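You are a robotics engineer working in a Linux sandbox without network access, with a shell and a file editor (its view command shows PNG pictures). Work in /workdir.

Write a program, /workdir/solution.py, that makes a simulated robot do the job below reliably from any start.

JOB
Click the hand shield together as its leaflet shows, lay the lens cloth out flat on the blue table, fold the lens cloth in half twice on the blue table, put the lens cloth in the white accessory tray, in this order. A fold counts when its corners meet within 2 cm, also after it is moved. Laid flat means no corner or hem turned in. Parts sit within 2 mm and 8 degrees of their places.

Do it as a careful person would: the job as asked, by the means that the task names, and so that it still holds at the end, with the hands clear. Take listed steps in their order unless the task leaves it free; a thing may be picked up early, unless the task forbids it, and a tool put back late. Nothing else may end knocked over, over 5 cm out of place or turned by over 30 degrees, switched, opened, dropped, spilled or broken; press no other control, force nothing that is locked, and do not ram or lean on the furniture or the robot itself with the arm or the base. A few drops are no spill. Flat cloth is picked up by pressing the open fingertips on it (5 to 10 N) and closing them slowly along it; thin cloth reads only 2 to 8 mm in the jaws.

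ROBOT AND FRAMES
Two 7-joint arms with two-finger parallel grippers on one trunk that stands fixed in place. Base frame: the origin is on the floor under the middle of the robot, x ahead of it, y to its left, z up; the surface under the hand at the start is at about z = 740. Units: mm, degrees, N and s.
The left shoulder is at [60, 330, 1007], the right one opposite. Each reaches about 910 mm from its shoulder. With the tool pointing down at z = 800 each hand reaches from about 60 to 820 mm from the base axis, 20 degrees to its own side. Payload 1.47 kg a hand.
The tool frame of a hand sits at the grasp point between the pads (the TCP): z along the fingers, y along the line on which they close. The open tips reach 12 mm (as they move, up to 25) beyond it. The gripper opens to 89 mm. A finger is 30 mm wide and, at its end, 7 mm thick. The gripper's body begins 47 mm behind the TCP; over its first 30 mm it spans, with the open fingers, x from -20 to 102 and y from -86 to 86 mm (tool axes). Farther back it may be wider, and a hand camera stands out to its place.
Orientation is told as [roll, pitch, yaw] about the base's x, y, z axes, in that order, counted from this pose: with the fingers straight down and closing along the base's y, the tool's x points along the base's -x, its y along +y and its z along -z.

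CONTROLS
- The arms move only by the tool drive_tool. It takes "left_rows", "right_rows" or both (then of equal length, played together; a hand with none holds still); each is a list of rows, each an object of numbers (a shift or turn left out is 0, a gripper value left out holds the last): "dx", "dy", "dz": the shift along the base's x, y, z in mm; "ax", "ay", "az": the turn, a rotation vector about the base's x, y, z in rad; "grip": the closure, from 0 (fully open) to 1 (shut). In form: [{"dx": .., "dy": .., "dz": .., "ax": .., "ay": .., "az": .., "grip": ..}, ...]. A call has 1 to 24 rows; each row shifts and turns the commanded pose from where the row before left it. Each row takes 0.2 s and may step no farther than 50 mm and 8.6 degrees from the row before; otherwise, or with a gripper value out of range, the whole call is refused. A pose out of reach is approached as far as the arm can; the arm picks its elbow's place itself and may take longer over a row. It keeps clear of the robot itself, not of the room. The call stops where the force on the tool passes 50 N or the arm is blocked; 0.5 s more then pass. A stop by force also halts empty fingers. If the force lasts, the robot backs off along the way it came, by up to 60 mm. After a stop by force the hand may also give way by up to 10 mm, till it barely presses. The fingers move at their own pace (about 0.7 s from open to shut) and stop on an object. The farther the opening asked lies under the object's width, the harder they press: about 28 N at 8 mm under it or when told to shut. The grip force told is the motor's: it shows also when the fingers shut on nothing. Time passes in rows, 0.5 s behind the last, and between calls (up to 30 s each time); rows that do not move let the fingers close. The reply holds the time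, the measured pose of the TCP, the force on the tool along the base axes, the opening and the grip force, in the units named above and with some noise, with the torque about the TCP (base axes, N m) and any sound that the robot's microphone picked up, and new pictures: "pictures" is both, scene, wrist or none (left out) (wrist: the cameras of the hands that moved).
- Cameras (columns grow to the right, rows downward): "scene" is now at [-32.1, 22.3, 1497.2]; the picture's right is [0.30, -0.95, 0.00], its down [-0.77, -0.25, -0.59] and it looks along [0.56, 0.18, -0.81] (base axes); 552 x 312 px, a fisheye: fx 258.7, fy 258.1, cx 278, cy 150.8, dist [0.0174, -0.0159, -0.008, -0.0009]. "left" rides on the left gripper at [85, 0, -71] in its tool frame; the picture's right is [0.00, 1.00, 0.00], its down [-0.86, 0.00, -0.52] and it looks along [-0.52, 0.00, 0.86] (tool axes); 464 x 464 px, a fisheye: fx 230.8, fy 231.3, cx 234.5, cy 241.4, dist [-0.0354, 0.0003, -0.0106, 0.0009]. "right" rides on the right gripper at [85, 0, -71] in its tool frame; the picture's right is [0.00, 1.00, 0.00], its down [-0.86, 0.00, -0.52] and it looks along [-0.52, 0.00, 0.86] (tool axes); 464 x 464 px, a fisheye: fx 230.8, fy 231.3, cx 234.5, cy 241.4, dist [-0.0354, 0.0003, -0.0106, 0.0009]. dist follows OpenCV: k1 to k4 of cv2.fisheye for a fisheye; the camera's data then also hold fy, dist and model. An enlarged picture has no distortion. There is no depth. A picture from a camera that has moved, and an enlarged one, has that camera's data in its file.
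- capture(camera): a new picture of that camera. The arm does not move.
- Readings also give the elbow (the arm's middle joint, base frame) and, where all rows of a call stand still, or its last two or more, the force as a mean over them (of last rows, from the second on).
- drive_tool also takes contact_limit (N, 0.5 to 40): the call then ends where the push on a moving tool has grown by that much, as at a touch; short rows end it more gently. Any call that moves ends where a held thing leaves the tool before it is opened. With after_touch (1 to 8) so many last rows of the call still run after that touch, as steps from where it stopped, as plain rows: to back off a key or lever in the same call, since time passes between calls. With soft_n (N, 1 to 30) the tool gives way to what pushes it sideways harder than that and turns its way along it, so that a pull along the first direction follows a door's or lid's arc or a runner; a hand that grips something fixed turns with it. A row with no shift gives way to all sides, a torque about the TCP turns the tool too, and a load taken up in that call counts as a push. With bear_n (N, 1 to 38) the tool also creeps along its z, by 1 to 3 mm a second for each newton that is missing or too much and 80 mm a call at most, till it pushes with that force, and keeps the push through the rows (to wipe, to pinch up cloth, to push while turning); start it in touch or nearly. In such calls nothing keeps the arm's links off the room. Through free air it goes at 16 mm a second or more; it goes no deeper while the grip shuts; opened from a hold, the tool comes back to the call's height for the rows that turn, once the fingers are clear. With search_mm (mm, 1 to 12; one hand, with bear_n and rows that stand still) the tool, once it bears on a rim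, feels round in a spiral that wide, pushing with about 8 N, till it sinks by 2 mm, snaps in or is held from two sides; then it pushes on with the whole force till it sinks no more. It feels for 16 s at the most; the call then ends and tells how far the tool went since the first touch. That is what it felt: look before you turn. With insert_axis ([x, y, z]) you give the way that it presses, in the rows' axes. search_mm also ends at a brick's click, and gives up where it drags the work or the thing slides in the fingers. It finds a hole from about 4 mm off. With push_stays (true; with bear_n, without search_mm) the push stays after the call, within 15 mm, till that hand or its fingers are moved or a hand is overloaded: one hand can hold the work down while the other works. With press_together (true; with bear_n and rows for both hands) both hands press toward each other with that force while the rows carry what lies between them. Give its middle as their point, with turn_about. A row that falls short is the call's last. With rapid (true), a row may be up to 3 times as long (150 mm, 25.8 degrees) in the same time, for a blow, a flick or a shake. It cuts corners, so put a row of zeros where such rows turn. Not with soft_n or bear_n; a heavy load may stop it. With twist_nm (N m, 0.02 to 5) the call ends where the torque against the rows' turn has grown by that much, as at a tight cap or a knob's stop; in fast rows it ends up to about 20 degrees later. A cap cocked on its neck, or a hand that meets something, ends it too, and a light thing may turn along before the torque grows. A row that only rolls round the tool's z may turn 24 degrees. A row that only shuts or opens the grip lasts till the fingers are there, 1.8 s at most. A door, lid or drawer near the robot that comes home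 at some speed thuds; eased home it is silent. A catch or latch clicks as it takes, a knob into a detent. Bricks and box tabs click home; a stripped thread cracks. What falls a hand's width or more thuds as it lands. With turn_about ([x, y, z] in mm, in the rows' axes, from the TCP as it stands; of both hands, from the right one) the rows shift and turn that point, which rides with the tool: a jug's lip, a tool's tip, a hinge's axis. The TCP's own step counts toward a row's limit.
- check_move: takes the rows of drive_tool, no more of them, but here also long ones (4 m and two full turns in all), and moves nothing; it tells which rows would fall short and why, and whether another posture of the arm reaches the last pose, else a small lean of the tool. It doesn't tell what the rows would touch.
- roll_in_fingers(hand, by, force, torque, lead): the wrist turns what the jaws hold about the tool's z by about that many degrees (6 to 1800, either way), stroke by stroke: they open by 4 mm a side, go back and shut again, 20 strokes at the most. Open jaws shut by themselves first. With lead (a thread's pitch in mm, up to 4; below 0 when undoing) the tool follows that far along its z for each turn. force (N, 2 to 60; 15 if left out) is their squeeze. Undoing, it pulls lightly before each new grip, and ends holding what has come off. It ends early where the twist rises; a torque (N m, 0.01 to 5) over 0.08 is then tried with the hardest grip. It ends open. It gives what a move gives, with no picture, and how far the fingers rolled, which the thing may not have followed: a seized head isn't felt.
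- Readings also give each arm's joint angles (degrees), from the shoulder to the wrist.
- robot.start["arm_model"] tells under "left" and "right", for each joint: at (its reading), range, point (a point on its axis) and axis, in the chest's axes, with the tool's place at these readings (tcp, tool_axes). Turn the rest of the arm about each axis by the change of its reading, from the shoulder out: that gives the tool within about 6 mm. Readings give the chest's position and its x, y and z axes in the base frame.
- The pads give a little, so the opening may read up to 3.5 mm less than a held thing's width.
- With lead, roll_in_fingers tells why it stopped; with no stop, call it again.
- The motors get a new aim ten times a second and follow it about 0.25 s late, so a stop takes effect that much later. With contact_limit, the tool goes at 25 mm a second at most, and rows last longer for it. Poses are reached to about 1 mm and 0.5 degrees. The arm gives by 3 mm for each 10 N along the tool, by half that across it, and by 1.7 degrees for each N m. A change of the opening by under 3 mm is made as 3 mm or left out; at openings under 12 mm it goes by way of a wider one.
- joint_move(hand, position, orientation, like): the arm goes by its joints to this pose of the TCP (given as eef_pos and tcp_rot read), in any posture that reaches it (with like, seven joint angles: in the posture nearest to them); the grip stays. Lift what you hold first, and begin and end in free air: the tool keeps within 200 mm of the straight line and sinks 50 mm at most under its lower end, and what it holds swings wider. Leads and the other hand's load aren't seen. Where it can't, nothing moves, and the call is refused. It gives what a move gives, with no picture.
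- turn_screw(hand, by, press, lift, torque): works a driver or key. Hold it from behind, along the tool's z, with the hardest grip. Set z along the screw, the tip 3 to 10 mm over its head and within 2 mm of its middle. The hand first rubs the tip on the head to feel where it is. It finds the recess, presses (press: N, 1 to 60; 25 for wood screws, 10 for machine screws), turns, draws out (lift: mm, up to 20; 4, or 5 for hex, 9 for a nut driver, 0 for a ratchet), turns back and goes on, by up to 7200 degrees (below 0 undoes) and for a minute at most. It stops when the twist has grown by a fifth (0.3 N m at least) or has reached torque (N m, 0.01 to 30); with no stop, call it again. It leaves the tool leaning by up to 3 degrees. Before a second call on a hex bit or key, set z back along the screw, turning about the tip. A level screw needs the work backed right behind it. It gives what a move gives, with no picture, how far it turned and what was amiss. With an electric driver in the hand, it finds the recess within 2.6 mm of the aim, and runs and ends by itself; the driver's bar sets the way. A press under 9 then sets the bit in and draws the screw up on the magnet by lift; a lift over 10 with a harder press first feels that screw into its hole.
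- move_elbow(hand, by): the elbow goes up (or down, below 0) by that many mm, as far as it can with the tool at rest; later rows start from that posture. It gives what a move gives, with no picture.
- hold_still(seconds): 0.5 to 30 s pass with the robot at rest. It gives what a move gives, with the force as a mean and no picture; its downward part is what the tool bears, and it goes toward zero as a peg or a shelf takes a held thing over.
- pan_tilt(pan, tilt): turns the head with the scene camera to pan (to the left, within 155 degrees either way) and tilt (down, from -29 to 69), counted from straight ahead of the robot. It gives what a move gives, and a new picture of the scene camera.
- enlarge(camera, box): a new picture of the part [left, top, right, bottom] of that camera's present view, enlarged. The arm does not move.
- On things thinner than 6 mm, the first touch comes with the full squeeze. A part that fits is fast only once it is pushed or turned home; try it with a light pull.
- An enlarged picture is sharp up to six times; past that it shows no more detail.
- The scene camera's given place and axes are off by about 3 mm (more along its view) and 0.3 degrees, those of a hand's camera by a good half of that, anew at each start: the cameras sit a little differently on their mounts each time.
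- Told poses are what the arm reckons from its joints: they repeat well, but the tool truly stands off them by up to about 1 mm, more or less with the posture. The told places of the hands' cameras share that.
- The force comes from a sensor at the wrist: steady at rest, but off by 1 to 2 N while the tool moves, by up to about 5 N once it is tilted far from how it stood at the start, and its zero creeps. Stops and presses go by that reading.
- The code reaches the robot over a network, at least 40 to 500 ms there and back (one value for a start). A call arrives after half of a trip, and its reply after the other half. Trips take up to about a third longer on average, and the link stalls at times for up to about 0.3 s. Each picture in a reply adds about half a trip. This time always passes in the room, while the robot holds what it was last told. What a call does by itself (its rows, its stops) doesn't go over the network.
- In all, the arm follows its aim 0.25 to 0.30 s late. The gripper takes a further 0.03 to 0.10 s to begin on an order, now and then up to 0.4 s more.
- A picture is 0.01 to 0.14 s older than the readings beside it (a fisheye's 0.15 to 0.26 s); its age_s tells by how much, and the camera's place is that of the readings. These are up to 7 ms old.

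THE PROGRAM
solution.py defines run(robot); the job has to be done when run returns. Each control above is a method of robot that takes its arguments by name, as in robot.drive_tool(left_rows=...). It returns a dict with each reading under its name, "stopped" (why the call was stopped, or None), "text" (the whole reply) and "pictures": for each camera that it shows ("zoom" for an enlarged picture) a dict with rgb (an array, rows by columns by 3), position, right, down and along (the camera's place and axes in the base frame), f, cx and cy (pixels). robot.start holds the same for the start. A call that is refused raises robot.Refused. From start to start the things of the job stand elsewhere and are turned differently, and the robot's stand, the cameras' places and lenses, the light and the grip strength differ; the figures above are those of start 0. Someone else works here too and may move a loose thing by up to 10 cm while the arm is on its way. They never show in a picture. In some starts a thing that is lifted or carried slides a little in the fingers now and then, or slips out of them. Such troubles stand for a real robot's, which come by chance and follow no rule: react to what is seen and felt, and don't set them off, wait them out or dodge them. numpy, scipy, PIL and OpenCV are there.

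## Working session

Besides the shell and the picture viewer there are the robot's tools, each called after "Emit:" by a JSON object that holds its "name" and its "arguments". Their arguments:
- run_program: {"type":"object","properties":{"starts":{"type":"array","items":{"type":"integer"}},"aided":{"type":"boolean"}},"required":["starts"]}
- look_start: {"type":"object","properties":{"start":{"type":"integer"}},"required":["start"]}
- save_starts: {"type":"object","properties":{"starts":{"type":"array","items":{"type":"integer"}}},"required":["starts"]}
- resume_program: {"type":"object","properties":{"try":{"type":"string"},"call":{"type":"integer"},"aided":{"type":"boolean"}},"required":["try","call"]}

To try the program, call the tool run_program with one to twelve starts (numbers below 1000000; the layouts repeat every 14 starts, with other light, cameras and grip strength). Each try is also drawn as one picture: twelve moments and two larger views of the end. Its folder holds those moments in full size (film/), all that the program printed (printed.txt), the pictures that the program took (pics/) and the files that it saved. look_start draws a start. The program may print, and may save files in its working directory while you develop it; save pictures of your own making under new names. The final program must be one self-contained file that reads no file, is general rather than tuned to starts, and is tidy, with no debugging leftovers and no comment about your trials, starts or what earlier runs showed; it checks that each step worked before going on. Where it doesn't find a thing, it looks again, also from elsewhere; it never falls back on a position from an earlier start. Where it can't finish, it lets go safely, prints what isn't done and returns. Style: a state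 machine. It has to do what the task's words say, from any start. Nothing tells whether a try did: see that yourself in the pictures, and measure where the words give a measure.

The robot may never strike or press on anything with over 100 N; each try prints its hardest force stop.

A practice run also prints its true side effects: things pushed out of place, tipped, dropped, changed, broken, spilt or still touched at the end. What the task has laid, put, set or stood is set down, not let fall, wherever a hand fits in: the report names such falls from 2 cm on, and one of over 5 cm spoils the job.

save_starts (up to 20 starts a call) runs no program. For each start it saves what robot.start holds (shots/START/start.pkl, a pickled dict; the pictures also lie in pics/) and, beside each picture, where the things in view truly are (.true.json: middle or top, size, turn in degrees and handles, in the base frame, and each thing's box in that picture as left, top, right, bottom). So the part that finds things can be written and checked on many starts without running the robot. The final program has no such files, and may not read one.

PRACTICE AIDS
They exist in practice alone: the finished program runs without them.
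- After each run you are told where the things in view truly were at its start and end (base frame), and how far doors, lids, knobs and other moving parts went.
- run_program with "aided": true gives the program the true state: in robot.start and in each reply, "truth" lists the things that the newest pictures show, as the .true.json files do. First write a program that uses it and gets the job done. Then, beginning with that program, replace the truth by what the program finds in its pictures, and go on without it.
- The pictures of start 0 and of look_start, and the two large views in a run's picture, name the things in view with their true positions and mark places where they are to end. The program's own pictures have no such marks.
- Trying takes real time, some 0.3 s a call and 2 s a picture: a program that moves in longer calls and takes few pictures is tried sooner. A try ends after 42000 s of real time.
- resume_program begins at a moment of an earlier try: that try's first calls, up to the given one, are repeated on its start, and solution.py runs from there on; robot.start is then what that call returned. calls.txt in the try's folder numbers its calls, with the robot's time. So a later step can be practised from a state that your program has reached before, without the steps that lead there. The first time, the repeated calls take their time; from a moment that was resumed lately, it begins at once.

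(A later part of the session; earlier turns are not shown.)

```bash
cd /workdir/dev; cat shape.py sh2.py cl3.py
```

```text
TABLE = 740.0
TIP = 25.0
CLOTH = 293.0
PINCH = 32.0
OPT = {}

def yellow(rgb):
    c = cv2.GaussianBlur(rgb, (3, 3), 0).astype(float)
    r, g, b = c[..., 0], c[..., 1], c[..., 2]
    return (g - b > 0.16 * g + 4) & (g > 0.7 * r) & (r > 0.95 * g) & ((g - b > 0.36 * g) | (r > 245))

def largest(mask):
    labels, count = ndimage.label(mask)
    return labels == 1 + np.argmax(ndimage.sum(mask, labels, range(1, count + 1))) if count else mask

class Shape:
    """The cloth's outline in a plan."""
    def __init__(self, plan, zone=True):
        self.plan = plan
        c = cv2.GaussianBlur(plan.rgb, (3, 3), 0).astype(float)
        sure = largest(ndimage.binary_opening(yellow(plan.rgb) & plan.seen & zone, iterations=2))
        pale = (c[..., 0] - c[..., 2] > 4) & (c[..., 1] > 0.7 * c[..., 0]) & plan.seen & zone
        self.mask = ndimage.binary_fill_holes(ndimage.binary_dilation(sure, iterations=int(6 / plan.step), mask=pale | sure))
        self.area = self.mask.sum() * plan.step ** 2
        if self.area < 200: raise Trouble("no cloth in view")
        self.outline = plan.place(max(cv2.findContours(self.mask.astype(np.uint8), cv2.RETR_EXTERNAL, cv2.CHAIN_APPROX_NONE)[0], key=len)[:, 0])
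        self.middle = np.array([plan.x[self.mask].mean(), plan.y[self.mask].mean()])

    def extreme(self, way, near=None, radius=1e9):
        o = self.outline
        if near is not None:
            d = np.linalg.norm(o - near, axis=1)
            o = o[d <= max(radius, d.min() + 10)]
        return o[np.argmax(o @ way)]

    def inward(self, tip, radius=45):
        m = self.mask & (np.hypot(self.plan.x - tip[0], self.plan.y - tip[1]) < radius)
        return unit([self.plan.x[m].mean() - tip[0], self.plan.y[m].mean() - tip[1]])

    def angle(self, tip, radius=45):
        m = self.mask & (np.hypot(self.plan.x - tip[0], self.plan.y - tip[1]) < radius)
        return 360 * m.sum() * self.plan.step ** 2 / (math.pi * radius ** 2)

    def foothold(self, target, opening, yaw, side=1, cover=0.92, allowed=True):
        """The place nearest to the target at which the low edges of both fingertips stand on the cloth."""
        plan = self.plan
        n = int((opening / 2 + 16) / plan.step); i, j = np.mgrid[-n:n + 1, -n:n + 1] * plan.step
        a, c = heading(yaw - 180) * side, heading(yaw + 90)
        u, v = i * a[0] + j * a[1], i * c[0] + j * c[1]
        ok = self.mask & allowed
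        for s in (-1, 1):
            k = ((u >= -2) & (u <= 6) & (s * v >= opening / 2 - 2) & (s * v <= opening / 2 + 7)).astype(np.float32)
            ok &= cv2.filter2D(self.mask.astype(np.float32), -1, k / k.sum(), borderType=cv2.BORDER_CONSTANT) >= cover
        d = np.where(ok, np.hypot(plan.x - target[0], plan.y - target[1]), 1e9)
        q = np.unravel_index(np.argmin(d), d.shape)
        return np.array([plan.x[q], plan.y[q]]) if ok.any() else None

    def corners(self):
        """Near right, near left, far left, far right."""
        slant = wrap(cv2.minAreaRect(self.outline.astype(np.float32))[2], 90)
        return [self.extreme(heading(slant + a)) for a in (-135, 135, 45, -45)]

    def bow(self, a, b):
        """How far the outline strays from the line between two of its points."""
        i, j = sorted(np.argmin(np.linalg.norm(self.outline - p, axis=1)) for p in (a, b))
        part = min(self.outline[i:j + 1], np.r_[self.outline[j:], self.outline[:i + 1]], key=len)
        way = unit(b - a)
        return float(np.abs((part - a) @ [way[1], -way[0]]).max())

def _rectangle(self):
    slant = wrap(cv2.minAreaRect(self.outline.astype(np.float32))[2], 90)
    for _ in range(3):
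        axes = np.array([heading(slant), heading(slant + 90)])
        local = (self.outline - self.middle) @ axes.T
        ends, turns, weights = np.zeros((2, 2)), [], []
        for k in range(2):
            for j, sign in enumerate((-1, 1)):
                along, across = local[:, 1 - k], local[:, k]
                part = (np.abs(along) < 0.7 * np.abs(along).max()) & (sign * across > 0.5 * (sign * across).max())
                ends[k, j] = np.median(across[part])
                turns.append(np.polyfit(along[part], across[part], 1)[0] * (2 * k - 1)); weights.append(part.sum() ** 2)
        slant += math.degrees(np.average(turns, weights=weights))
    return [self.middle + np.array([ends[0, i], ends[1, j]]) @ axes for i, j in ((0, 0), (0, 1), (1, 1), (1, 0))]
Shape.rectangle = _rectangle
def _gap(self, p):
    return max(0.0, -cv2.pointPolygonTest(self.outline.astype(np.float32), (float(p[0]), float(p[1])), True))
Shape.gap = _gap
def report(shape, tag):
    c = shape.rectangle()
    log(tag, 'area %.3f' % (shape.area / CLOTH ** 2), np.round(c).astype(int).tolist(), 'size', round(length(c[3] - c[0])), round(length(c[1] - c[0])), 'corner gaps', [round(shape.gap(p)) for p in c],
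        'side gaps', [round(max(shape.gap(c[i] + s * (c[i - 1] - c[i])) for s in np.linspace(.15, .85, 12))) for i in range(4)])
    return c

def azimuth(arm, p): return bearing(np.asarray(p[:2]) - arm.model.shoulder[:2])

def stance(tip, yaw, lean=0.0, toward=0.0):
    return np.r_[tip, yaw, lean * heading(toward)]

def wrist_distance(arm, tip, along):
    d = np.asarray(tip) - 272 * along - arm.model.shoulder
    return length(d - 76 * unit(d - along * (d @ along)))

def pose_at(arm, s):
    out, best = heading(azimuth(arm, s)), None
    for extra in range(70):
        lean = s[4:] + extra * out
        axes = tool(s[3], length(lean), bearing(lean))
        d = wrist_distance(arm, s[:3], axes[:, 2])
        if best is None or d < best[0] - 0.3: best = d, axes
        if d <= 622: break
    return s[:3] - TIP * best[1][:, 2], best[1]

def stance_of(arm, near=180.0):
    z = arm.aim_axes[:, 2]
    lean, toward = math.degrees(math.acos(min(1, -z[2]))), bearing(z)
    x = turn(at(heading(toward - 90), 0), -lean) @ arm.aim_axes[:, 0]
    return stance(arm.aim + TIP * z, near + wrap(bearing(x) + 180 - near), lean, toward)

def tip_of(arm): return arm.aim + TIP * arm.aim_axes[:, 2]

def path_rows(paths, speed=220.0, opening=None):
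    plan = {a: [] for a in paths}
    last = {a: stance_of(a, p[0][3]) for a, p in paths.items()}
    for k in range(len(next(iter(paths.values())))):
        steps = {a: p[k] - last[a] for a, p in paths.items()}
        n = max(max(math.ceil(length(d[:3]) / (0.2 * speed)), math.ceil(length(d[3:]) / 7.8), 1) for d in steps.values())
        for s in np.arange(1, n + 1) / n:
            poses = {a: pose_at(a, last[a] + s * d) for a, d in steps.items()}
            c = max(max(math.ceil(length(P - a.aim) / 49.5), math.ceil(length(rotvec(R @ a.aim_axes.T)) / 0.148), 1) for a, (P, R) in poses.items())
            for a, (P, R) in poses.items(): plan[a] += a.rows(P, R, opening, count=c)
        last = {a: p[k] for a, p in paths.items()}
    return plan

def follow(rig, paths, speed=220.0, opening=None, **options):
    return rig.drive(path_rows(paths, speed, opening), **options)

def shifted(s, dx=0.0, dy=0.0, dz=0.0):
    return s + [dx, dy, dz, 0, 0, 0]

def backed(s, by):
    return shifted(s, *(-by * tool(0, length(s[4:]), bearing(s[4:]))[:, 2]))

def go(arm, s, opening=None):
    P, R = pose_at(arm, s)
    if arm.passable(P, R): arm.move(P, R, opening)
    else:
        arm.travel(P + 20 * UP, R); arm.move(P, R, opening)

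def look_down(rig, arm, xy, h=350, half=215, tag='', yaw=180):
    az = azimuth(arm, xy)
    if arm.name == 'right': yaw = 180 + az
    for lean in (6, 12, 20, 28, 36):
        R = tool(yaw, lean, yaw - 180)
        P = at(xy, TABLE + h) - R @ CAMERA_IN_TOOL + at(heading(yaw - 180) * h * math.tan(math.radians(8 - lean)) * 0.7, 0)
        if wrist_distance(arm, P + TIP * R[:, 2], R[:, 2]) <= 622: break
    if length(P - arm.aim) > 1: arm.travel(P, R)
    return see(rig, arm, xy, half, tag)

def see(rig, arm, xy, half, tag=''):
    arm.drive([{}])
    pic = rig.close_up(arm, square(xy, half, TABLE)) if half < 80 else rig.capture(arm.name); t = ct(rig.seen, tag)
    OPT['n'] = OPT.get('n', 0) + 1
    keep('over_%02d_%s' % (OPT['n'], tag), (pic, t, xy, half))
    return Shape(Plan(pic, xy, half + 10, TABLE + 2, 1.0 if half > 100 else 0.5))

def peek(rig, tag, xy=None, h=150):
    pic = rig.capture('scene') if 'scene' not in rig.lenses else rig.lenses['scene']
    rig.lenses['scene'] = pic
    rig.enlarge('scene', box_round(pic, np.r_[square(xy, 180, TABLE), square(xy, 160, TABLE + h)])); ct(rig.seen, tag)

def footing(arm, contact, yaw, lean):
    """The stance in which the low edge of the fingertips stands on the contact."""
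    while lean < 48 and wrist_distance(arm, at(contact, TABLE + 8) + at(13 * heading(yaw - 180), 0), tool(yaw, lean, yaw - 180)[:, 2]) > 621: lean += 1
    return stance(at(contact, TABLE) + 14 * np.sign(lean) * tool(yaw, lean, yaw - 180)[:, 0], yaw, lean, yaw - 180)

def pinch(rig, stances, opening, force=7, lift=12):
    follow(rig, {a: [backed(s, 6) + [0, 0, 24, 0, 0, 0], backed(s, 6)] for a, s in stances.items()}, opening=opening)
    rig.drive({a: [{}, {}] for a in stances}, bear_n=force)
    rig.drive({a: [{'grip': 1.0}, {}] for a in stances}, bear_n=force)
    rig.drive({a: [{'grip': 1.0, 'dz': 3.0}] + [{'dz': lift / 2}] * 2 for a in stances})
    for a, s in stances.items():
        a.sync(); log('GRIP', a.name, np.round(s), opening, '->', a.opening, a.reading('grasp_force'))

def unpinch(rig, stances, opening):
    follow(rig, {a: [shifted(s, dz=3)] for a, s in stances.items()}, speed=80)
    rig.drive({a: [{}, {'grip': grip_for(opening)}, {}] for a in stances}, bear_n=3)
    rig.drive({a: a.rows(a.aim + 35 * UP) for a in stances})

def let_go(rig, arms, opening=26, back=70):
    rig.drive({a: a.rows(opening=opening) + [{}] + a.rows(a.aim - 30 * a.aim_axes[:, 2], speed=80) + a.rows(a.aim + (back - 30) * UP) for a in arms})

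def move_tray(rig, centre, yaw, to, to_yaw):
    L = rig.left
    g = lambda c, a: np.asarray(c[:2]) - 107.5 * heading(a)
    L.travel(at(g(centre, yaw), 880), tool(yaw + 90))
    L.drive(L.rows(at(g(centre, yaw), 778), opening=34) + L.rows(opening=0))
    L.drive(L.rows(at(g(to, to_yaw), 778), tool(to_yaw + 90), speed=120) + L.rows(opening=34) + L.rows(at(g(to, to_yaw), 860)))

def span(rig):
    return length(tip_of(rig.left) - tip_of(rig.right))

class Cloth:
    def __init__(self, rig, x0, y0):
        self.rig, self.o = rig, np.array([x0, y0])
        self.L, self.R = rig.left, rig.right
        self.az = azimuth(self.R, self.o + [60, 60])

    def p(self, x, y, z=None):
        return self.o + [x, y] if z is None else at(self.o + [x, y], TABLE + z)

    def survey(self, tag):
        return look_down(self.rig, self.L, self.p(170, 195), tag=tag)

    def holding(self):
        if min(self.L.opening, self.R.opening) < 0.5: raise Trouble('slipped')

    def follow(self, paths, speed=220.0, opening=None):
        r = follow(self.rig, paths, speed, opening)
        if r['stopped']: raise Trouble(r['stopped'])

    def park_right(self):
        s = stance_of(self.R, 220)
        if s[1] < self.o[1] - 200 and s[2] > TABLE + 200: return
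        self.follow({self.R: [shifted(s, dy=-25, dz=max(0, TABLE + 115 - s[2])), stance(self.p(10, -150, 150), s[3], 15, 90), stance(self.p(10, -230, 250), 225)]})

    def take(self, stances, opening):
        self.follow({a: [shifted(s, dz=110)] for a, s in stances.items()})
        for attempt in range(3):
            pinch(self.rig, stances, opening + 6 * attempt)
            stances = {a: s for a, s in stances.items() if a.opening < 1.2}
            if not stances: return
        raise Trouble('pinch')

    def clear_of_board(self, plan, yaw, opening):
        return (plan.y > self.o[1] + 12 + (opening / 2 + 8) * abs(heading(yaw + 90)[1])) & (plan.x > self.o[0] + 4 + (opening / 2 + 8) * abs(heading(yaw + 90)[0]))

    def take_corners(self, goals, tag, opening=40):
        """goals: arm -> (tip, inward, yaw, lean)"""
        rig = self.rig
        for attempt in range(3):
            self.follow({a: [shifted(footing(a, tip + 25 * inward, yaw, lean), dz=95)] for a, (tip, inward, yaw, lean) in goals.items()}, opening=opening)
            stances = {}
            for a, (tip, inward, yaw, lean) in goals.items():
                shape = see(rig, a, tip + 15 * inward, 60, tag + a.name[0])
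                tip = shape.extreme(-inward, tip, 40); inward = shape.inward(tip)
                g = shape.foothold(tip, opening, yaw, np.sign(lean), allowed=self.clear_of_board(shape.plan, yaw, opening))
                if g is None: raise Trouble('no foothold')
                log('corner', a.name, np.round(tip), 'angle', round(shape.angle(tip, 35)), 'inset', np.round(g - tip))
                stances[a] = footing(a, g, yaw, lean); goals[a] = tip, inward, yaw, lean
            pinch(rig, stances, opening)
            goals = {a: g for a, g in goals.items() if a.opening < 1.2}
            if not goals: return
            opening += 5
        raise Trouble('pinch')

    def kite(self, shape, way):
        rig, L, R = self.rig, self.L, self.R
        tip = shape.extreme(heading(way))
        for regrip in range(2):
            g = shape.foothold(tip, 42, 180, allowed=self.clear_of_board(shape.plan, 180, 42))
            if g is None: raise Trouble('no foothold')
            self.take({L: footing(L, g, 180, 8)}, 42)
            side = 135 if OPT['along'] == 0 else 95
            self.follow({L: [stance(q, 180) for q in (at(g, TABLE + 200), self.p(0, 90, 400), self.p(-70, 70, 380), self.p(-60, 70, 140), self.p(0, 70, 60), self.p(235, side, 60))]})
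            self.follow({R: [stance(self.p(-10, -100, 150), 180 + self.az, 35, self.az), stance(self.p(0, 15, 115), 180 + self.az, 35, self.az)]})
            for step in range(6):
                if L.opening < .5: raise Trouble('slipped')
                shape = see(rig, R, self.p(80, 95), 120, 'tail')
                tip = shape.outline[np.argmax(np.linalg.norm(shape.outline - tip_of(L)[:2], axis=1))]
                if shape.outline[:, 0].min() > self.o[0] + 14: break
                self.follow({L: [shifted(stance_of(L), 25, 38 if OPT['along'] == 0 else 14, 42)]}, speed=120)
            log('tail', tip, round(length(tip - tip_of(L)[:2])))
            if length(at(tip, TABLE) - tip_of(L)) > 215: break
            let_go(rig, [L], 45); self.park_right(); shape = self.survey('short'); tip = shape.extreme(heading(-170))
        else: raise Trouble('short kite')
        self.take_corners({R: (tip, shape.inward(tip), 180 + self.az if OPT['along'] == 0 else 270, 25)}, 'A')

    def pair(self, x, y, z, d, lean=35, left_lean=0):
        return stance(self.p(x, y, z), 180 + self.az, lean, self.az), stance(self.p(x, y + d, z), self.left_yaw, left_lean, -90)

    def both(self, pairs, speed=220.0):
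        self.follow({self.R: [p[0] for p in pairs], self.L: [p[1] for p in pairs]}, speed)

    def spread(self, taut):
        rig, L, R = self.rig, self.L, self.R
        d = np.clip(span(rig) - 5, 175, 260)
        self.left_yaw = 180
        self.both([(shifted(stance_of(R, 240), dz=50), shifted(stance_of(L), dz=50)), self.pair(20, 55, 290, d, 42), self.pair(-48, 55, 280, d, 45)])
        self.holding()
        if taut and d < 250:
            r = L.move(L.aim + [0, 255 - d, 0], speed=60, contact_limit=2.0)
            log('stretched', round(d), round(span(rig)), bool(r['stopped'])); d = span(rig) - (8 if r['stopped'] else 0)
        self.both([self.pair(-48, 50, 100, d, 42), self.pair(0, 45, 58, d, 30), self.pair(290, 40, 50, d, 25)], 170)
        self.holding()

    def second_corner(self, shape):
        L, R = self.L, self.R
        tip = shape.extreme(heading(-165)); inward = shape.inward(tip)
        log('D', tip, round(length(tip - tip_of(R)[:2])))
        if length(tip - tip_of(R)[:2]) < 195: raise Trouble('corner too near')
        self.take_corners({L: (tip, inward, 180 + np.clip(wrap(bearing(inward)), -60, 45), OPT['dlean'])}, 'D')

    def near_hem(self, shape):
        b, c = shape.extreme(heading(-135)), shape.extreme(heading(135))
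        log('hem', b, c, round(length(c - b)), 'bow', round(shape.bow(b, c)), 'angles', round(shape.angle(b, 30)), round(shape.angle(c, 30)), 'area', round(shape.area / CLOTH ** 2, 2))
        if shape.area < 0.55 * CLOTH ** 2 or shape.bow(b, c) > 30 or abs(wrap(bearing(c - b) - 90)) > 30: return None
        return b, c, 272 < length(c - b) < 315 and max(shape.angle(b, 30), shape.angle(c, 30)) < 115

    def drag(self, xy, by, opening=0, force=3):
        L = self.L
        self.follow({L: [stance(at(xy, TABLE + 45), 180), stance(at(xy, TABLE + 6 - (12 if opening else 0)), 180)]} if L.opening < opening + 5 and L.opening > opening - 5 else
                    {L: [stance(at(xy, TABLE + 70), 180), stance(at(xy, TABLE + 45), 180), stance(at(xy, TABLE + 6 - (12 if opening else 0)), 180)]}, opening=opening)
        L.drive([{}, {}] + L.rows(L.aim + at(by, 0), speed=90), bear_n=force)
        L.move(L.aim + 40 * UP)

    def lay_back(self, shape, b, c):
        rig, L, R = self.rig, self.L, self.R
        self.left_yaw = 135
        self.take_corners({R: (b, shape.inward(b), 180 + self.az, 20), L: (c, shape.inward(c), 135, OPT['dlean'])}, 'lay')
        d = span(rig) + 2
        self.both([(shifted(stance_of(R, 240), dz=30), shifted(stance_of(L), dz=30)), self.pair(150, 62, 220, d, 25), self.pair(235, 62, 300, d, 25), self.pair(265, 62, 285, d, 25)])
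        self.holding()
        self.both([self.pair(245, 62, 255, d, 25), self.pair(60, 62, 60, d, 30), self.pair(0, 62, 28, d, 33), self.pair(-48, 62, 14, d, 38)], 150)
        peek(rig, 'laid0', self.p(100, 180), 60)
        rig.drive({h: h.rows(opening=45) + [{}] + h.rows(h.aim + [-8, 0, 90]) for h in (L, R)})
        self.park_right()

    def slide_on(self, shape):
        c = shape.corners(); left, right = c[2], c[3]
        goal_r, goal_l = self.p(312, max(32, min(right[1] - self.o[1], 45))), None
        goal_l = goal_r + [0, min(length(left - right), 292)]
        dl, dr = goal_l - left, goal_r - right
        log('slide', dl, dr)
        if OPT['slide'] == 0:
            self.drag((left + right) / 2 - [25, 0], (dl + dr) / 2 - [8, 0], 88)
            shape = self.survey('slid'); c = shape.corners()
            for k, goal, inset in ((3, goal_r, [-22, 20]), (2, goal_l, [-22, -20])):
                if length(goal - c[k]) > 8: self.drag(c[k] + inset, goal - c[k])
        else:
            self.drag(left + [-22, -20], 0.4 * dl)
            self.drag(right + [-22, 20], 0.75 * dr)
            shape = self.survey('slid'); c = shape.corners()
            self.drag(c[2] + [-22, -20], goal_l - c[2])
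            self.drag(c[3] + [-22, 20], goal_r - c[3])

    def measure(self, shape, tag):
        c = shape.corners()
        sides = [length(c[i] - c[i - 1]) for i in range(4)]; bows = [shape.bow(c[i], c[i - 1]) for i in range(4)]; angles = [shape.angle(p, 30) for p in c]
        log(tag, 'area', round(shape.area / CLOTH ** 2, 3), 'corners', np.round(c).astype(int).tolist(), 'sides', np.round(sides), 'bows', np.round(bows), 'angles', np.round(angles))
        return c, sides, bows, angles

    def flat(self, shape):
        c, sides, bows, angles = self.measure(shape, 'flat?')
        return shape.area > 0.92 * CLOTH ** 2 and min(sides) > 272 and max(bows) < 16 and max(angles) < 112

    def fold_one(self, c):
        rig, L, R = self.rig, self.L, self.R
        a, b = (c[0] + c[3]) / 2, (c[1] + c[2]) / 2
        w = unit(b - a); yaw = bearing(w) + 180
        self.take({R: footing(R, a + 6 * w, yaw, 15), L: footing(L, b - 6 * w, yaw, -12)}, OPT['open1'])
        sr, sl = stance_of(R, 270), stance_of(L, 270)
        half = length(sl[:2] - sr[:2]) / 2 + 1
        start = 188 if self.o[1] > 250 else 205
        middle, goal = (sl[:2] + sr[:2]) / 2, self.p(34 + half, start)
        def both(centre, way, z, lean, right):
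            return stance(at(centre - half * heading(way), TABLE + z), way + 180, right, 90), stance(at(centre + half * heading(way), TABLE + z), way + 180, lean, 90)
        way = bearing(w)
        self.both([(shifted(sr, dz=150), shifted(sl, dz=150))] + [both(middle + s * (goal - middle), way * (1 - s), 165, 10 * s, 25 + 17 * s) for s in (.2, .4, .6, .8, 1)], 150)
        self.holding()
        self.both([both(goal, 0, 140, 10, 42), both(goal - [0, 25], 0, 118, 12, 40), both(goal - [0, 138], 0, 13, 22, 26)], 100)
        let_go(rig, (L, R))

    def fold_two(self, c):
        rig, L, R = self.rig, self.L, self.R
        a, b = (c[0] + c[3]) / 2, (c[1] + c[2]) / 2
        w = unit(b - a); yaw = bearing(w) + 180
        self.follow({L: [shifted(footing(L, b - 5 * w, yaw, -OPT['lean2']), dz=100)]})
        shape = see(rig, L, b, 45, 'E')
        o = shape.outline - b; o = o[(np.abs(o @ [w[1], -w[0]]) < 30) & (o @ w > -25)]
        log('E hem', np.round(np.percentile(o @ w, [5, 50, 95]), 1)); b = b + w * np.median(o @ w)
        edge = footing(L, b - OPT['inset'] * w, yaw, -OPT['lean2'])
        for attempt in range(3):
            pinch(rig, {L: edge}, OPT['open2'])
            keep('lift%d' % OPT['n'], (rig.enlarge('left', [150, 190, 320, 360]), b, w)); ct(rig.seen, 'E lifted'); OPT['n'] += 1
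            if L.opening > 2.6: break
            if L.opening > 1.2: unpinch(rig, {L: shifted(edge, *(-10 * w))}, OPT['open2'] + 6)
        else: raise Trouble('one layer only')
        self.take({R: footing(R, a + 6 * w, yaw, 33)}, OPT['open2'])
        sr, sl = stance_of(R, 270), stance_of(L, 270)
        side = np.array([w[1], -w[0]])
        def both(along, z):
            return [np.r_[at(s[:2] + along * side, TABLE + z), s[3:]] for s in (sr, sl)]
        self.both([both(0, 165), both(50, 160)], 130)
        self.holding(); peek(rig, 'hang2', a + 70 * w)
        self.both([both(50, 140), both(25, 118), both(-90, 16)], 100)
        rig.drive({h: h.rows(opening=26) + [{}] + h.rows(h.aim - at(40 * side, 0), speed=80) + h.rows(h.aim + 70 * UP) for h in (L, R)})

    def carry(self, c, goal, slant):
        rig, L = self.rig, self.L
        if OPT['carry'] < 2:
            w = unit(c[2] - c[0]); contact, lean, opening, hang, half = c[0] + 34 * w, (-12, -28)[OPT['carry']], 40, 188, 102 - 20
            way = heading(slant + 135)
        else:
            m = (c[0] + c[1]) / 2; w = unit((c[2] + c[3]) / 2 - m); contact, lean, opening, hang, half = m + 6 * w, 15, 40, 150, 72 - 20
            way = heading(slant + 90)
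        self.take({L: footing(L, contact, bearing(w) + 180, lean)}, opening)
        floor = TABLE + 4; yaw = bearing(way) + 180; s = stance_of(L, 200); start = goal + (hang + 12 - half) * way * (1 if OPT['carry'] < 2 else 0.72)
        self.follow({L: [stance(at(contact + 60 * w, TABLE + hang + 50), s[3], -25, s[3] - 180), stance(at(start, TABLE + hang + 55), yaw, -25, yaw - 180)]}, speed=130)
        peek(rig, 'carried', goal, 220)
        self.follow({L: [stance(at(start, floor + hang), yaw, -25, yaw - 180), stance(at(goal - half * way, floor + 16), yaw, min(lean, -8) if lean < 0 else lean, yaw - 180)]}, speed=100)
        unpinch(rig, {L: shifted(footing(L, goal - (half + 14 * np.sign(lean)) * way, yaw, lean), dz=5)}, opening + 6)
        L.move(L.aim + 60 * UP)
```

```bash
cd /workdir/dev; cat e9.py e16.py f2.py e4.py cal.py off.py
```

```text
def flatten(C):
    rig, L, R = C.rig, C.L, C.R
    C.park_right(); shape = C.survey('heap'); kites = 0; dragged = False
    for attempt in range(9):
        if rig.last['t'] > OPT['until']: return None
        try:
            hem = C.near_hem(shape)
            if hem and hem[2]:
                C.lay_back(shape, *hem[:2]); C.slide_on(C.survey('hung'))
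                shape = C.survey('flat'); dragged = False
                if C.flat(shape): return shape
                continue
            if hem and not dragged and 190 < length(hem[1] - hem[0]) < 285:
                way = unit(hem[1] - hem[0]); dragged = True
                C.drag(hem[1] + 30 * shape.inward(hem[1]), way * min(C.o[1] + 385 - hem[1][1], 2 * (292 - length(hem[1] - hem[0])) + 25))
                shape = C.survey('dragged'); continue
            dragged = False; kites += 1
            C.kite(shape, (180, -90)[kites % 2]); C.spread(False)
            let_go(rig, [L], 45); C.second_corner(C.survey('spread1')); C.spread(True)
        except Trouble as e:
            log('TROUBLE', e)
        let_go(rig, [L, R], 45); C.park_right(); shape = C.survey('spread2')

def run(robot):
    rig = Rig(robot); k = which(robot); L, R = rig.left, rig.right
    OPT.update(along=k % 2, slide=k // 2 % 2, dlean=(12, -12)[k // 4 % 2], carry=k % 3, open1=44, open2=44, inset=(5, 8)[k // 3 % 2], lean2=18, until=330)
    log(OPT)
    rig.capture('scene'); T = rig.seen
    B = truth(T, 'short kitting board')['centre']; x0, y0 = B[0] - 200, B[1] + 192.5
    t = truth(T, 'white accessory tray') or truth(robot.start, 'white accessory tray'); home = np.array((t.get('top') or t['centre'])[:2]); slant = wrap(t['yaw'], 90)
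    C = Cloth(rig, x0, y0); C.park_right()
    move_tray(rig, home, slant, [home[0], y0 + 512], 0)
    shape = flatten(C)
    if not shape: return
    C.fold_one(shape.corners()); C.park_right()
    C.fold_two(C.measure(C.survey('fold1'), 'fold1?')[0]); C.park_right()
    c = C.measure(C.survey('fold2'), 'fold2?')[0]
    t = truth(rig.seen, 'white accessory tray')
    move_tray(rig, np.array((t.get('top') or t['centre'])[:2]), wrap(t['yaw'], 90), home, slant)
    C.carry(c, home, slant)
    look_down(rig, L, home, 260, 130, 'tray')

def reach_of(opening): return np.interp(opening, [0, 28, 51, 63, 75, 88], [24.7, 25.2, 22.9, 20.6, 17.6, 12.6])

def pinch(rig, stances, opening, force=7, lift=12):
    gap = TIP - reach_of(opening)
    follow(rig, {a: [shifted(backed(s, -gap), dz=28), shifted(backed(s, -gap), dz=4)] for a, s in stances.items()}, opening=opening)
    try: rig.drive({a: [{}, {}, {}] for a in stances}, bear_n=force, insert_axis=[0, 0, -1])
    except rig.robot.Refused as e:
        log('REFUSED', e)
        for a in stances: a.move(a.aim - 10 * UP, speed=15, contact_limit=2)
        rig.drive({a: [{'dz': -1.2}] for a in stances})
    rig.drive({a: [{'grip': 1.0}, {}] for a in stances})
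    rig.drive({a: [{'dz': lift / 2}] * 2 for a in stances})
    for a, s in stances.items():
        a.sync(); log('GRIP', a.name, np.round(s), opening, '->', a.opening, a.reading('grasp_force'), np.round(tip_of(a) - s[:3], 1))

def fold_one(self, c):
    rig, L, R = self.rig, self.L, self.R
    back = unit(c[0] - c[3])
    a, b = (c[0] + c[3]) / 2 + OPT['bias'][0] * back, (c[1] + c[2]) / 2 + OPT['bias'][1] * back
    w = unit(b - a); yaw = bearing(w) + 180
    st = {R: footing(R, a + 12 * w, yaw, 15), L: footing(L, b - 8 * w, yaw, -12)}
    self.follow({h: [shifted(s, dz=110)] for h, s in st.items()}); pinch(rig, st, 42, 8)
    sr, sl = stance_of(R, 270), stance_of(L, 270)
    d = length(sl[:2] - sr[:2]) + 2
    def both(u, v, way, z, lean, right, up=0):
        return stance(self.p(u, v, z + up), way + 180, right, 90), stance(at(self.p(u, v) + d * heading(way), TABLE + z), way + 180, lean, 90)
    way = bearing(w); first = sr[:2] - self.o
    self.both([(shifted(sr, dz=150), shifted(sl, dz=150))] + [both(*(first + s * ([10, 197] - first)), way + s * (10 - way), 165, 10 * s, 25 + 17 * s) for s in (.2, .4, .6, .8, 1)], 150)
    self.holding(); peek(rig, 'hang1', self.p(150, 200))
    self.both([both(10, 197, 10, 132, 10, 42), both(18, 137, 8, 106, 10, 36), both(27, 58, 5, 28, 10, 22), both(29, 24, 4, 13, 10, 16, 5)], 100)
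    let_go(rig, (L, R))

def hem_at(self, p, w, sign, tag):
    side = np.array([w[1], -w[0]])
    o = see(self.rig, self.L, p, 30, tag).outline - p; o = o[(np.abs(o @ side) < 20) & (sign * o @ w > -20)]
    log('hem', np.round(np.percentile(o @ w, [5, 50, 95]), 1))
    return p + w * np.median(o @ w)

def fold_two(self, c):
    rig, L, R = self.rig, self.L, self.R
    a, b = (c[0] + c[3]) / 2, (c[1] + c[2]) / 2
    w = unit(b - a); yaw = bearing(w) + 180; side = np.array([w[1], -w[0]]); opening = OPT['open2']
    self.follow({L: [shifted(footing(L, a + 15 * w, yaw, -12), dz=110)]}, opening=opening); a = hem_at(self, a, w, -1, 'O')
    self.follow({L: [shifted(footing(L, b - 5 * w, yaw, -OPT['lean2']), dz=50)]}); b = hem_at(self, b, w, 1, 'E')
    k = np.array(ct(rig.seen)['own_corners'])[:, :2]; p = (k[0] + k[3] - k[1] - k[2]) @ w / 2
    drag = max(0, 7 - p); log('protrudes', p, 'drag', drag)
    a = a + w * max(8 + drag / 2, self.o[1] + 20 + drag - a[1])
    sr = footing(R, a, yaw, 33); log('O', a - self.o, sr)
    self.follow({R: [shifted(sr, dz=110), shifted(sr, dz=4)]}, opening=opening)
    if drag > 1:
        R.drive([{}, {}, {}], bear_n=3, insert_axis=[0, 0, -1])
        R.drive(R.rows(R.aim - at(drag * w, 0), speed=20), bear_n=3, insert_axis=[0, 0, -1])
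        b = hem_at(self, b, w, 1, 'E2')
    sl = footing(L, b - OPT['inset'] * w, yaw, -OPT['lean2'])
    self.follow({L: [shifted(sl, dz=4)]}); see(rig, L, b, 40, 'E3')
    rig.drive({h: [{}, {}, {}] for h in (L, R)}, bear_n=8, insert_axis=[0, 0, -1])
    rig.drive({h: [{'grip': 1.0}, {}] for h in (L, R)})
    rig.drive({h: [{'dz': 6.0}] * 2 for h in (L, R)}); L.sync(); R.sync(); log('GRIP', L.opening, R.opening)
    keep('lift', (rig.enlarge('left', [150, 190, 320, 360]), rig.capture('right'))); ct(rig.seen, 'E lifted')
    sr, sl = stance_of(R, 270), stance_of(L, 270)
    d, rise, lean = length(sl[:2] - sr[:2]) + 1, sr[2] - sl[2], length(sr[4:])
    def both(p, way, z):
        return stance(at(p, TABLE + z + rise), way + 180, lean, way), stance(at(p + d * heading(way), TABLE + z), way + 180, -OPT['lean2'], way)
    way, end = 78, self.p(174, 48); along = heading(way - 90)
    self.both([both(sr[:2], bearing(w), 140), both(end - 70 * along, 85, 165), both(end - 160 * along, way, 160)], 130)
    self.holding(); peek(rig, 'hang2', self.p(20, 150)); rig.capture('left'); rig.capture('right')
    self.both([both(end - 160 * along, way, 130), both(end - 115 * along, way, 104), both(end - 32 * along, way, 26), both(end, way, 13)], 100); peek(rig, 'laid2', self.p(100, 130))
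    let_go(rig, (L, R))

def carry(self, c, goal, slant):
    rig, L = self.rig, self.L
    w = unit(c[1] - c[3]); contact, lean, opening, hang, half = c[3] + 34 * w, 12, 40, 188, 102 - 20
    way = heading(slant + 135); yaw = bearing(way)
    self.take({L: footing(L, contact, bearing(w), lean)}, opening)
    floor = TABLE + 4; s = stance_of(L, 120); start = goal + (hang + 12 - half) * way
    self.follow({L: [stance(at(contact + 60 * w, TABLE + hang + 50), s[3], 25, s[3] - 180), stance(at(start, TABLE + hang + 55), yaw, 25, yaw - 180)]}, speed=130)
    peek(rig, 'carried', goal, 220)
    self.follow({L: [stance(at(start, floor + hang), yaw, 25, yaw - 180), stance(at(goal - half * way, floor + 16), yaw, lean, yaw - 180)]}, speed=100)
    unpinch(rig, {L: shifted(footing(L, goal - (half - 14) * way, yaw, lean), dz=5)}, opening + 6)
    L.move(L.aim + 60 * UP)

def run(robot):
    rig = Rig(robot)
    L, R = rig.left, rig.right
    OPT.update(open2=46, inset=4, lean2=14, bias=(3, 7))
    C = Cloth(rig, 320, 322.5); home, slant = np.array([500.0, 763.0]), 4.0
    fold_one(C, report(C.survey('flat'), 'flat')); C.park_right()
    c = report(C.survey('fold1'), 'fold1')
    fold_two(C, c); C.park_right()
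    c = report(C.survey('fold2'), 'fold2'); see(rig, L, c[1], 40, 'open2')
    t = truth(rig.seen, 'white accessory tray') or truth(rig.robot.capture(camera='scene'), 'white accessory tray')
    move_tray(rig, np.array((t.get('top') or t['centre'])[:2]), wrap(t['yaw'], 90), home, slant)
    carry(C, c, home, slant)
    look_down(rig, L, home, 260, 130, 'tray')
def reach_of(opening): return np.interp(opening, [0, 28, 51, 63, 75, 88], [24.7, 25.2, 22.9, 20.6, 17.6, 12.6])

def pinch(rig, stances, opening, force=7, lift=12):
    gap = TIP - reach_of(opening)
    follow(rig, {a: [shifted(backed(s, -gap), dz=28), shifted(backed(s, -gap), dz=4)] for a, s in stances.items()}, opening=opening)
    rig.drive({a: [{}, {}, {}] for a in stances}, bear_n=force, insert_axis=[0, 0, -1])
    rig.drive({a: [{'grip': 1.0}, {}] for a in stances})
    rig.drive({a: [{'dz': lift / 2}] * 2 for a in stances})
    for a, s in stances.items():
        a.sync(); log('GRIP', a.name, np.round(s), opening, '->', a.opening, a.reading('grasp_force'), np.round(tip_of(a) - s[:3], 1))

def sweep(rig, paths, speed=200.0, opening=None, **options):
    plan = {a: [] for a in paths}
    for k in range(len(next(iter(paths.values())))):
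        legs = {a: (tip_of(a), a.aim_axes, p[k][0] - tip_of(a), rotvec(p[k][1] @ a.aim_axes.T)) for a, p in paths.items()}
        n = max(max(math.ceil(length(d) / (0.2 * speed)), math.ceil(length(w) / 0.145), 1) for _, _, d, w in legs.values())
        for s in np.arange(1, n + 1) / n:
            for a, (p, r, d, w) in legs.items():
                r = Rotation.from_rotvec(s * w).as_matrix() @ r
                plan[a] += a.rows(p + s * d - TIP * r[:, 2], r, opening, count=1)
    return rig.drive(plan, **options)

def sideways(yaw, pitch=0.0):
    """Fingers level toward a bearing, closing up and down, the camera on the robot's side."""
    z = at(heading(yaw), 0); x = at(heading(yaw + 90 * np.sign(yaw)), 0)
    r = np.column_stack([x, np.cross(z, x), z])
    return turn(at(heading(yaw + 90), 0), pitch) @ r

def fold_one(self, c):
    rig, L, R = self.rig, self.L, self.R
    a, b = (c[0] + c[3]) / 2, (c[1] + c[2]) / 2
    w = unit(b - a); yaw = bearing(w) + 180
    st = {R: footing(R, a + 8 * w, yaw, 15), L: footing(L, b - 8 * w, yaw, -12)}
    self.follow({h: [shifted(s, dz=110)] for h, s in st.items()}); pinch(rig, st, 42, 8)
    sr, sl = stance_of(R, 270), stance_of(L, 270)
    d = length(sl[:2] - sr[:2]) - 1
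    def both(u, v, way, z, lean, right, up=0):
        return stance(self.p(u, v, z + up), way + 180, right, 90), stance(at(self.p(u, v) + d * heading(way), TABLE + z), way + 180, lean, 90)
    way = bearing(w); first = sr[:2] - self.o; V = OPT['start']
    self.both([(shifted(sr, dz=150), shifted(sl, dz=150))] + [both(*(first + s * ([0, V] - first)), way + s * (5 - way), 165, 10 * s, 25 + 27 * s) for s in (.2, .4, .6, .8, 1)], 150)
    self.holding(); peek(rig, 'hang1', self.p(150, 200))
    self.both([both(0, V, 5, 135, 10, 52), both(-3, V - 55, 5, 108, 10, 42), both(-6, V - 140, 5, 30, 10, 26), both(-7, V - 185, 5, 13, 10, 16, 2)], 100)
    let_go(rig, (L, R))

def fold_two(self, c):
    rig, L, R = self.rig, self.L, self.R
    w = unit(c[2] + c[3] - c[0] - c[1]); across = np.array([-w[1], w[0]]); x0 = self.o[0]
    grips, tips = {}, {}
    for h, corner, yaw, inward in ((L, c[1], -OPT['yawL'], -1), (R, c[0], OPT['yawR'], 1)):
        grips[h] = sideways(yaw)
        u = -5 - 15 * abs(heading(yaw)[1])
        tips[h] = np.array([x0 + u, corner[1] + inward * OPT['depth'], TABLE + 1])
    pitched = {L: sideways(-OPT['yawL'], OPT['pitchL']), R: sideways(OPT['yawR'], OPT['pitchR'])}
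    log('tips', {h.name: np.round(t - at(self.o, TABLE)) for h, t in tips.items()})
    back = lambda h, by: tips[h] - by * grips[h][:, 2]
    sweep(rig, {h: [(back(h, 90) + 170 * UP, sideways(y, 40))] for h, y in ((L, -OPT['yawL']), (R, OPT['yawR']))}, opening=64)
    sweep(rig, {h: [(back(h, 90) + 60 * UP, pitched[h]), (back(h, 60), pitched[h])] for h in (L, R)})
    keep('side', (rig.capture('left'), rig.capture('right'))); ct(rig.seen, 'side')
    r = sweep(rig, {h: [(back(h, 0), pitched[h])] for h in (L, R)}, contact_limit=6)
    rig.drive({h: [{'grip': 1.0}, {}] for h in (L, R)}); log('GRIP', L.opening, R.opening)
    keep('held', (rig.capture('left'), rig.capture('right'))); ct(rig.seen, 'held')
    half = CLOTH / 2
    def pose(h, s, z, angle):
        far = c[2] if h is L else c[3]
        inset = (tips[h][:2] - far) @ w + CLOTH
        return at(tips[h][:2] + (s(inset)) * w, TABLE + z), turn(UP, OPT['swing'] * (h is R) * -angle / 120) @ turn(at(across, 0), angle) @ grips[h]
    def at_part(f, z, angle, short=0): return {h: pose(h, lambda i: f * (CLOTH - 2 * i) - short, z + (OPT['up'] * f if h is R else 0), angle) for h in (L, R)}
    way = [at_part(.04, 35, 25), at_part(.25, 80, 65), at_part(.5, 105, 90), at_part(.75, 70, 105)]
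    sweep(rig, {h: [p[h] for p in way] for h in (L, R)}, 120); peek(rig, 'over', self.p(150, 100))
    way = [at_part(1, 24, OPT['angle'], 14)]
    sweep(rig, {h: [p[h] for p in way] for h in (L, R)}, 80); peek(rig, 'down', self.p(150, 100))
    keep('down', (rig.capture('left'), rig.capture('right')))
    rig.drive({h: h.rows(opening=18) + [{}] + h.rows(h.aim - 45 * h.aim_axes[:, 2] + at(12 * w, 0), speed=80) + h.rows(h.aim + 90 * UP) for h in (L, R)})
    sweep(rig, {R: [(self.p(10, -150, 170), tool(270, 40, 90))], L: [(self.p(170, 220, 220), tool(120, 15, -90))]})

OPT.update(start=222, yawL=50, yawR=65, pitchL=8, pitchR=18, depth=22, swing=18, up=14, angle=115)
def yellow(rgb):
    c = cv2.GaussianBlur(rgb, (3, 3), 0).astype(float)
    return (np.minimum(c[..., 0], c[..., 1] * 1.25) - c[..., 2] > 0.3 * c.max(2)) & (c[..., 1] > 0.68 * c[..., 0]) & (c[..., 0] > 40)
def overhead(rig, arm, xy, h=330, half=190, tag=''):
    az = bearing(np.asarray(xy[:2]) - arm.model.shoulder[:2])
    R = tool(180, 6, 0)
    arm.travel(at(xy, 740 + h) - R @ CAMERA_IN_TOOL + [20, 0, 0], R)
    pic = rig.close_up(arm, square(xy, half, 740)); t = ct(rig.seen, tag)
    keep('over_%s' % tag, (pic, t))
    return pic, t
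def cloth_exp(rig, opening, across, inset, bear):
    L, R = rig.left, rig.right
    t = ct(rig.robot.start); c = np.array(t['own_corners'][0]); m = np.array(t['centre'])
    side = frame([.55, .83, -.12], np.array([-.83, .55, 0]))
    if side[2, 0] < 0: side = side @ turn(UP, 180)
    R.travel([360, 60, 1035], side)
    pic, t = overhead(rig, L, m, tag='0')
    plan = Plan(pic, c, 30, 742, .5); mask = yellow(plan.rgb) & (np.hypot(plan.x - c[0], plan.y - c[1]) < 22)
    d = unit([plan.x[mask].mean() - c[0], plan.y[mask].mean() - c[1]])
    g = c[:2] + d * inset
    yaw = 180 + wrap(bearing(d) + (0 if across else 90) - 180, 180)
    log('corner', c, d, yaw)
    Rg = tool(yaw)
    L.travel(at(g, 850), Rg)
    L.move(at(g, 772), opening=opening)
    L.move(at(g, 750), contact_limit=6)
    rig.enlarge('left', [130, 200, 340, 380])
    rows = [dict(grip=grip_for(o), dx=.01) for o in np.linspace(opening, 0, 5)[1:]] + [{'dx': .01}] * 2
    L.drive(rows, **({'bear_n': 7} if bear else {}))
    rig.enlarge('left', [130, 200, 340, 380])
    L.drive(L.rows(at(g, 900)) + L.rows([500, 290, 1200]))
    if L.opening < 0.3: log('missed'); rig.capture('scene'); ct(rig.seen); return
    for k in range(4):
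        if k: L.move(axes=tool(yaw + (1 if yaw < 180 else -1) * 50 * k))
        pic = rig.close_up(R, np.r_[square([500, 290], 110, 1200), square([500, 290], 110, 760)]); keep('hang%d' % k, (pic, ct(rig.seen), L.position, L.axes))
    L.drive(L.rows([645, 320, 1130]) + L.rows([600, 320, 950]) + L.rows([420, 320, 785]))
    L.drive(L.rows(opening=30) + L.rows([420, 320, 860]))
    overhead(rig, L, [560, 320], tag='1')
def asm_exp(rig):
    S = rig.robot.start
    rig.capture('scene'); T = rig.seen['truth']
    shell = np.array(truth(rig.seen, 'hand shield')['centre'])
    W = shell[:2] + [45.5, 0]; K = shell[:2] + [-59.5, 0]
    arm = rig.left if shell[1] > 120 else rig.right
    other = rig.right if arm is rig.left else rig.left
    other.move([350, 450 * np.sign(other.model.shoulder[1]), 1050])
    yaw = 90 if arm is rig.left else -90
    Rg = tool(yaw)
    glasses = sorted([t['centre'] for t in T if 'glass' in t['name'] and 'retainer' not in t['name']])
    B = shell[:2] + [-120, -90]
    arm.travel(at(shell[:2] + [-34, -128], 880), Rg)
    B = shell[:2] + [105, -122]
    for o in (88, 75, 63, 51, 28, 0):
        B = shell[:2] + [-90, -122]
        arm.move(at(B, 840), tool(yaw + 90 if yaw > 0 else yaw - 90) if False else Rg, opening=o)
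        break
    for k, G in enumerate(glasses):
        arm.move(at(G, 840), Rg, opening=66)
        keep('glass%d' % k, rig.close_up(arm, square(G, 75, 760)))
        arm.move(at(G, 779))
        if k == 0:
            arm.move(at(G, 765), contact_limit=4); arm.move(at(G, 779))
        arm.move(opening=46)
        arm.drive(arm.rows(at(G, 830)) + arm.rows(at(W, 830)))
        keep('over%d' % k, (rig.close_up(arm, np.r_[square(W, 70, 770), square(W, 70, 810)]), arm.position, arm.axes))
        arm.move(at(W, 800))
        keep('near%d' % k, (rig.close_up(arm, np.r_[square(W, 70, 770)]), arm.position, arm.axes))
        arm.move(at(W, 770), contact_limit=6)
        rig.close_up(arm, square(W, 70, 770)); log([t for t in rig.seen['truth'] if 'glass' in t['name']])
        arm.move(opening=62)
        arm.move(at(W, 840))
        keep('after%d' % k, rig.close_up(arm, square(W, 75, 770))); log([t for t in rig.seen['truth'] if 'glass' in t['name']])
    t = [t for t in T if 'retainer' in t['name']][0]
    Rr = tool(yaw + wrap(t['yaw'] + 0 - yaw, 180))
    arm.move(at(t['centre'], 860), Rr, opening=70)
    keep('ret', rig.close_up(arm, square(t['centre'], 80, 760)))
    arm.move(at(t['centre'], 779)); arm.move(opening=44)
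    arm.drive(arm.rows(at(t['centre'], 840)) + arm.rows(at(W, 840), Rg) + arm.rows(at(W, 806)))
    keep('near3', (rig.close_up(arm, np.r_[square(W, 70, 770)]), arm.position, arm.axes))
    arm.move(at(W, 780), contact_limit=8)
    arm.move(at(W, 775), contact_limit=15)
    arm.move(at(W, 775), contact_limit=15)
    arm.move(opening=62); arm.move(at(W, 840))
    keep('after3', rig.close_up(arm, square(W, 75, 770)))
    t = [t for t in T if 'grip' in t['name']][0]; G = np.array(t['centre'][:2]) + [0, 33]
    arm.move(at(G, 870), Rg, opening=50)
    keep('grip', rig.close_up(arm, square(t['centre'], 80, 770)))
    arm.move(at(G, 797)); arm.move(opening=10)
    arm.move(at(G, 860))
    Rk = turn(UP, -90) @ Rg
    if not arm.passable(at(K, 860), Rk): log('not passable')
    arm.travel(at(K, 860), Rk); arm.move(at(K, 817))
    keep('near4', (rig.close_up(arm, np.r_[square(K, 70, 770)]), arm.position, arm.axes))
    arm.move(at(K, 790), contact_limit=8)
    arm.move(at(K, 785), contact_limit=15)
    arm.move(at(K, 785), contact_limit=15)
    arm.move(opening=50); arm.move(at(K, 880))
    keep('after4', rig.close_up(arm, square(K, 110, 770)))
    B = shell[:2] + [-150, -130]
    arm.travel(at(B, 850), Rg)
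    for o in (88, 75, 63, 51, 28, 0):
        arm.move(at(B, 785), opening=o); arm.move(at(B, 750), contact_limit=3); log('touch', o, arm.opening, arm.position[2], arm.force[2]); arm.move(at(B, 785))
def run(robot):
    rig = Rig(robot); k = which(robot); log(os.getcwd(), k)
    V = {1: (22, False, 24, True), 5: (22, True, 24, True), 8: (16, False, 20, False), 12: (16, True, 20, False), 4: (22, True, 22, False), 7: (22, False, 24, False), 11: (14, True, 15, True), 13: (28, True, 26, True)}
    if k in V: cloth_exp(rig, *V[k])
    else: asm_exp(rig)
import sys; sys.path.insert(0,'/workdir/dev')
from off import *
CAMERA_AXES = np.array([[0, 1, 0], [-0.8555, 0, -0.5177], [-0.5177, 0, 0.8555]])
def outline(G):
    pts, nrm = [], []
    a, t, z, w = G
    for s in (-1, 1):
        c = np.array([[a, w + t, z - 14], [a, w + t, z], [a, w, z], [-a, w, z], [-a, w, z - 14]]) * [1, s, 1]
        for p, q in zip(c, c[1:]):
            for f in np.linspace(.2, .8, 8): pts.append((p + f * (q - p), s * (q - p)))
    return np.array([p for p, _ in pts]), np.array([d for _, d in pts])
def fit(pic, G=(15, 7, 12.6, 44.45)):
    P, D = outline(G)
    lens = dict(pic, position=CAMERA_IN_TOOL, right=CAMERA_AXES[0], down=CAMERA_AXES[1], along=CAMERA_AXES[2])
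    img = np.log(cv2.GaussianBlur(pic['rgb'].astype(np.float32), (0, 0), .6).max(2) + 10)
    d = project(lens, P + .01 * D) - project(lens, P); n = d[:, ::-1] * [-1, 1] / np.linalg.norm(d, axis=1)[:, None]
    def score(shift, gap):
        q = project(lens, P - shift)
        s = [ndimage.map_coordinates(img, (q + k * gap * n).T[::-1], order=1) for k in (1, -1)]
        return np.mean(np.minimum(s[0] - s[1], .7))
    g = np.arange(-6, 6.1, 1.5)
    best = max((np.array([x, y, z]) for x in g for y in g for z in g), key=lambda s: score(s, 2))
    r = optimize.minimize(lambda s: -score(s, .8), best, method='Nelder-Mead', options=dict(initial_simplex=best + np.r_[np.zeros((1, 3)), np.eye(3)]))
    return r.x, -r.fun, project(lens, P - r.x)
if __name__ == '__main__':
    out, ims = [], []
    for k in list(range(14)) + [14, 15, 24, 28, 38, 1400, 1410]:
        for h in ('left', 'right'):
            p = load(f'/workdir/shots/{k}/pics/000_{h}.png'); x, s, q = fit(p); out.append(x); print(k, h, np.round(x, 1), round(s, 2))
            if k < 6:
                im = cv2.resize(p['rgb'][260:360, 100:370], None, fx=2.3, fy=2.3, interpolation=cv2.INTER_CUBIC)
                for u in q: cv2.circle(im, tuple(int(round(v)) for v in (u - [100, 260] + .5) * 2.3 - .5), 1, (0, 255, 0), -1)
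                ims.append(im)
    print(np.mean(out, 0), np.median(out, 0), np.std(out, 0)); tile(ims, 3)
import json, glob, sys, pickle
from PIL import Image
from core import *
def load(path):
    p = json.load(open(path.replace('.png', '.json')))
    for k in ('position', 'right', 'down', 'along', 'dist'):
        if k in p: p[k] = np.array(p[k])
    p['rgb'] = np.array(Image.open(path).convert('RGB'))
    return p
def grid(plan, every=10, ref=(0, 0)):
    im = plan.rgb.copy()
    for x in np.arange(math.ceil((plan.x.min() - ref[0]) / every) * every, plan.x.max() - ref[0], every):
        r = int(round((x + ref[0] - plan.origin[0]) / plan.step)); im[r, ::4] = (0, 255, 0); cv2.putText(im, str(int(x)), (0, r), 0, .35, (255, 255, 255))
    for y in np.arange(math.ceil((plan.y.min() - ref[1]) / every) * every, plan.y.max() - ref[1], every):
        c = int(round((y + ref[1] - plan.origin[1]) / plan.step)); im[::4, c] = (0, 255, 0); cv2.putText(im, str(int(y)), (c, 10), 0, .35, (255, 255, 255))
    return im
def tile(ims, cols, out='/workdir/pics/m.png'):
    ims = [np.dstack([i] * 3) if i.ndim == 2 else i for i in ims]
    h = max(i.shape[0] for i in ims); w = max(i.shape[1] for i in ims)
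    W = np.zeros((h * ((len(ims) + cols - 1) // cols), w * min(cols, len(ims)), 3), np.uint8)
    for k, i in enumerate(ims): W[k // cols * h:k // cols * h + i.shape[0], k % cols * w:k % cols * w + i.shape[1]] = i
    Image.fromarray(W).save(out)
```

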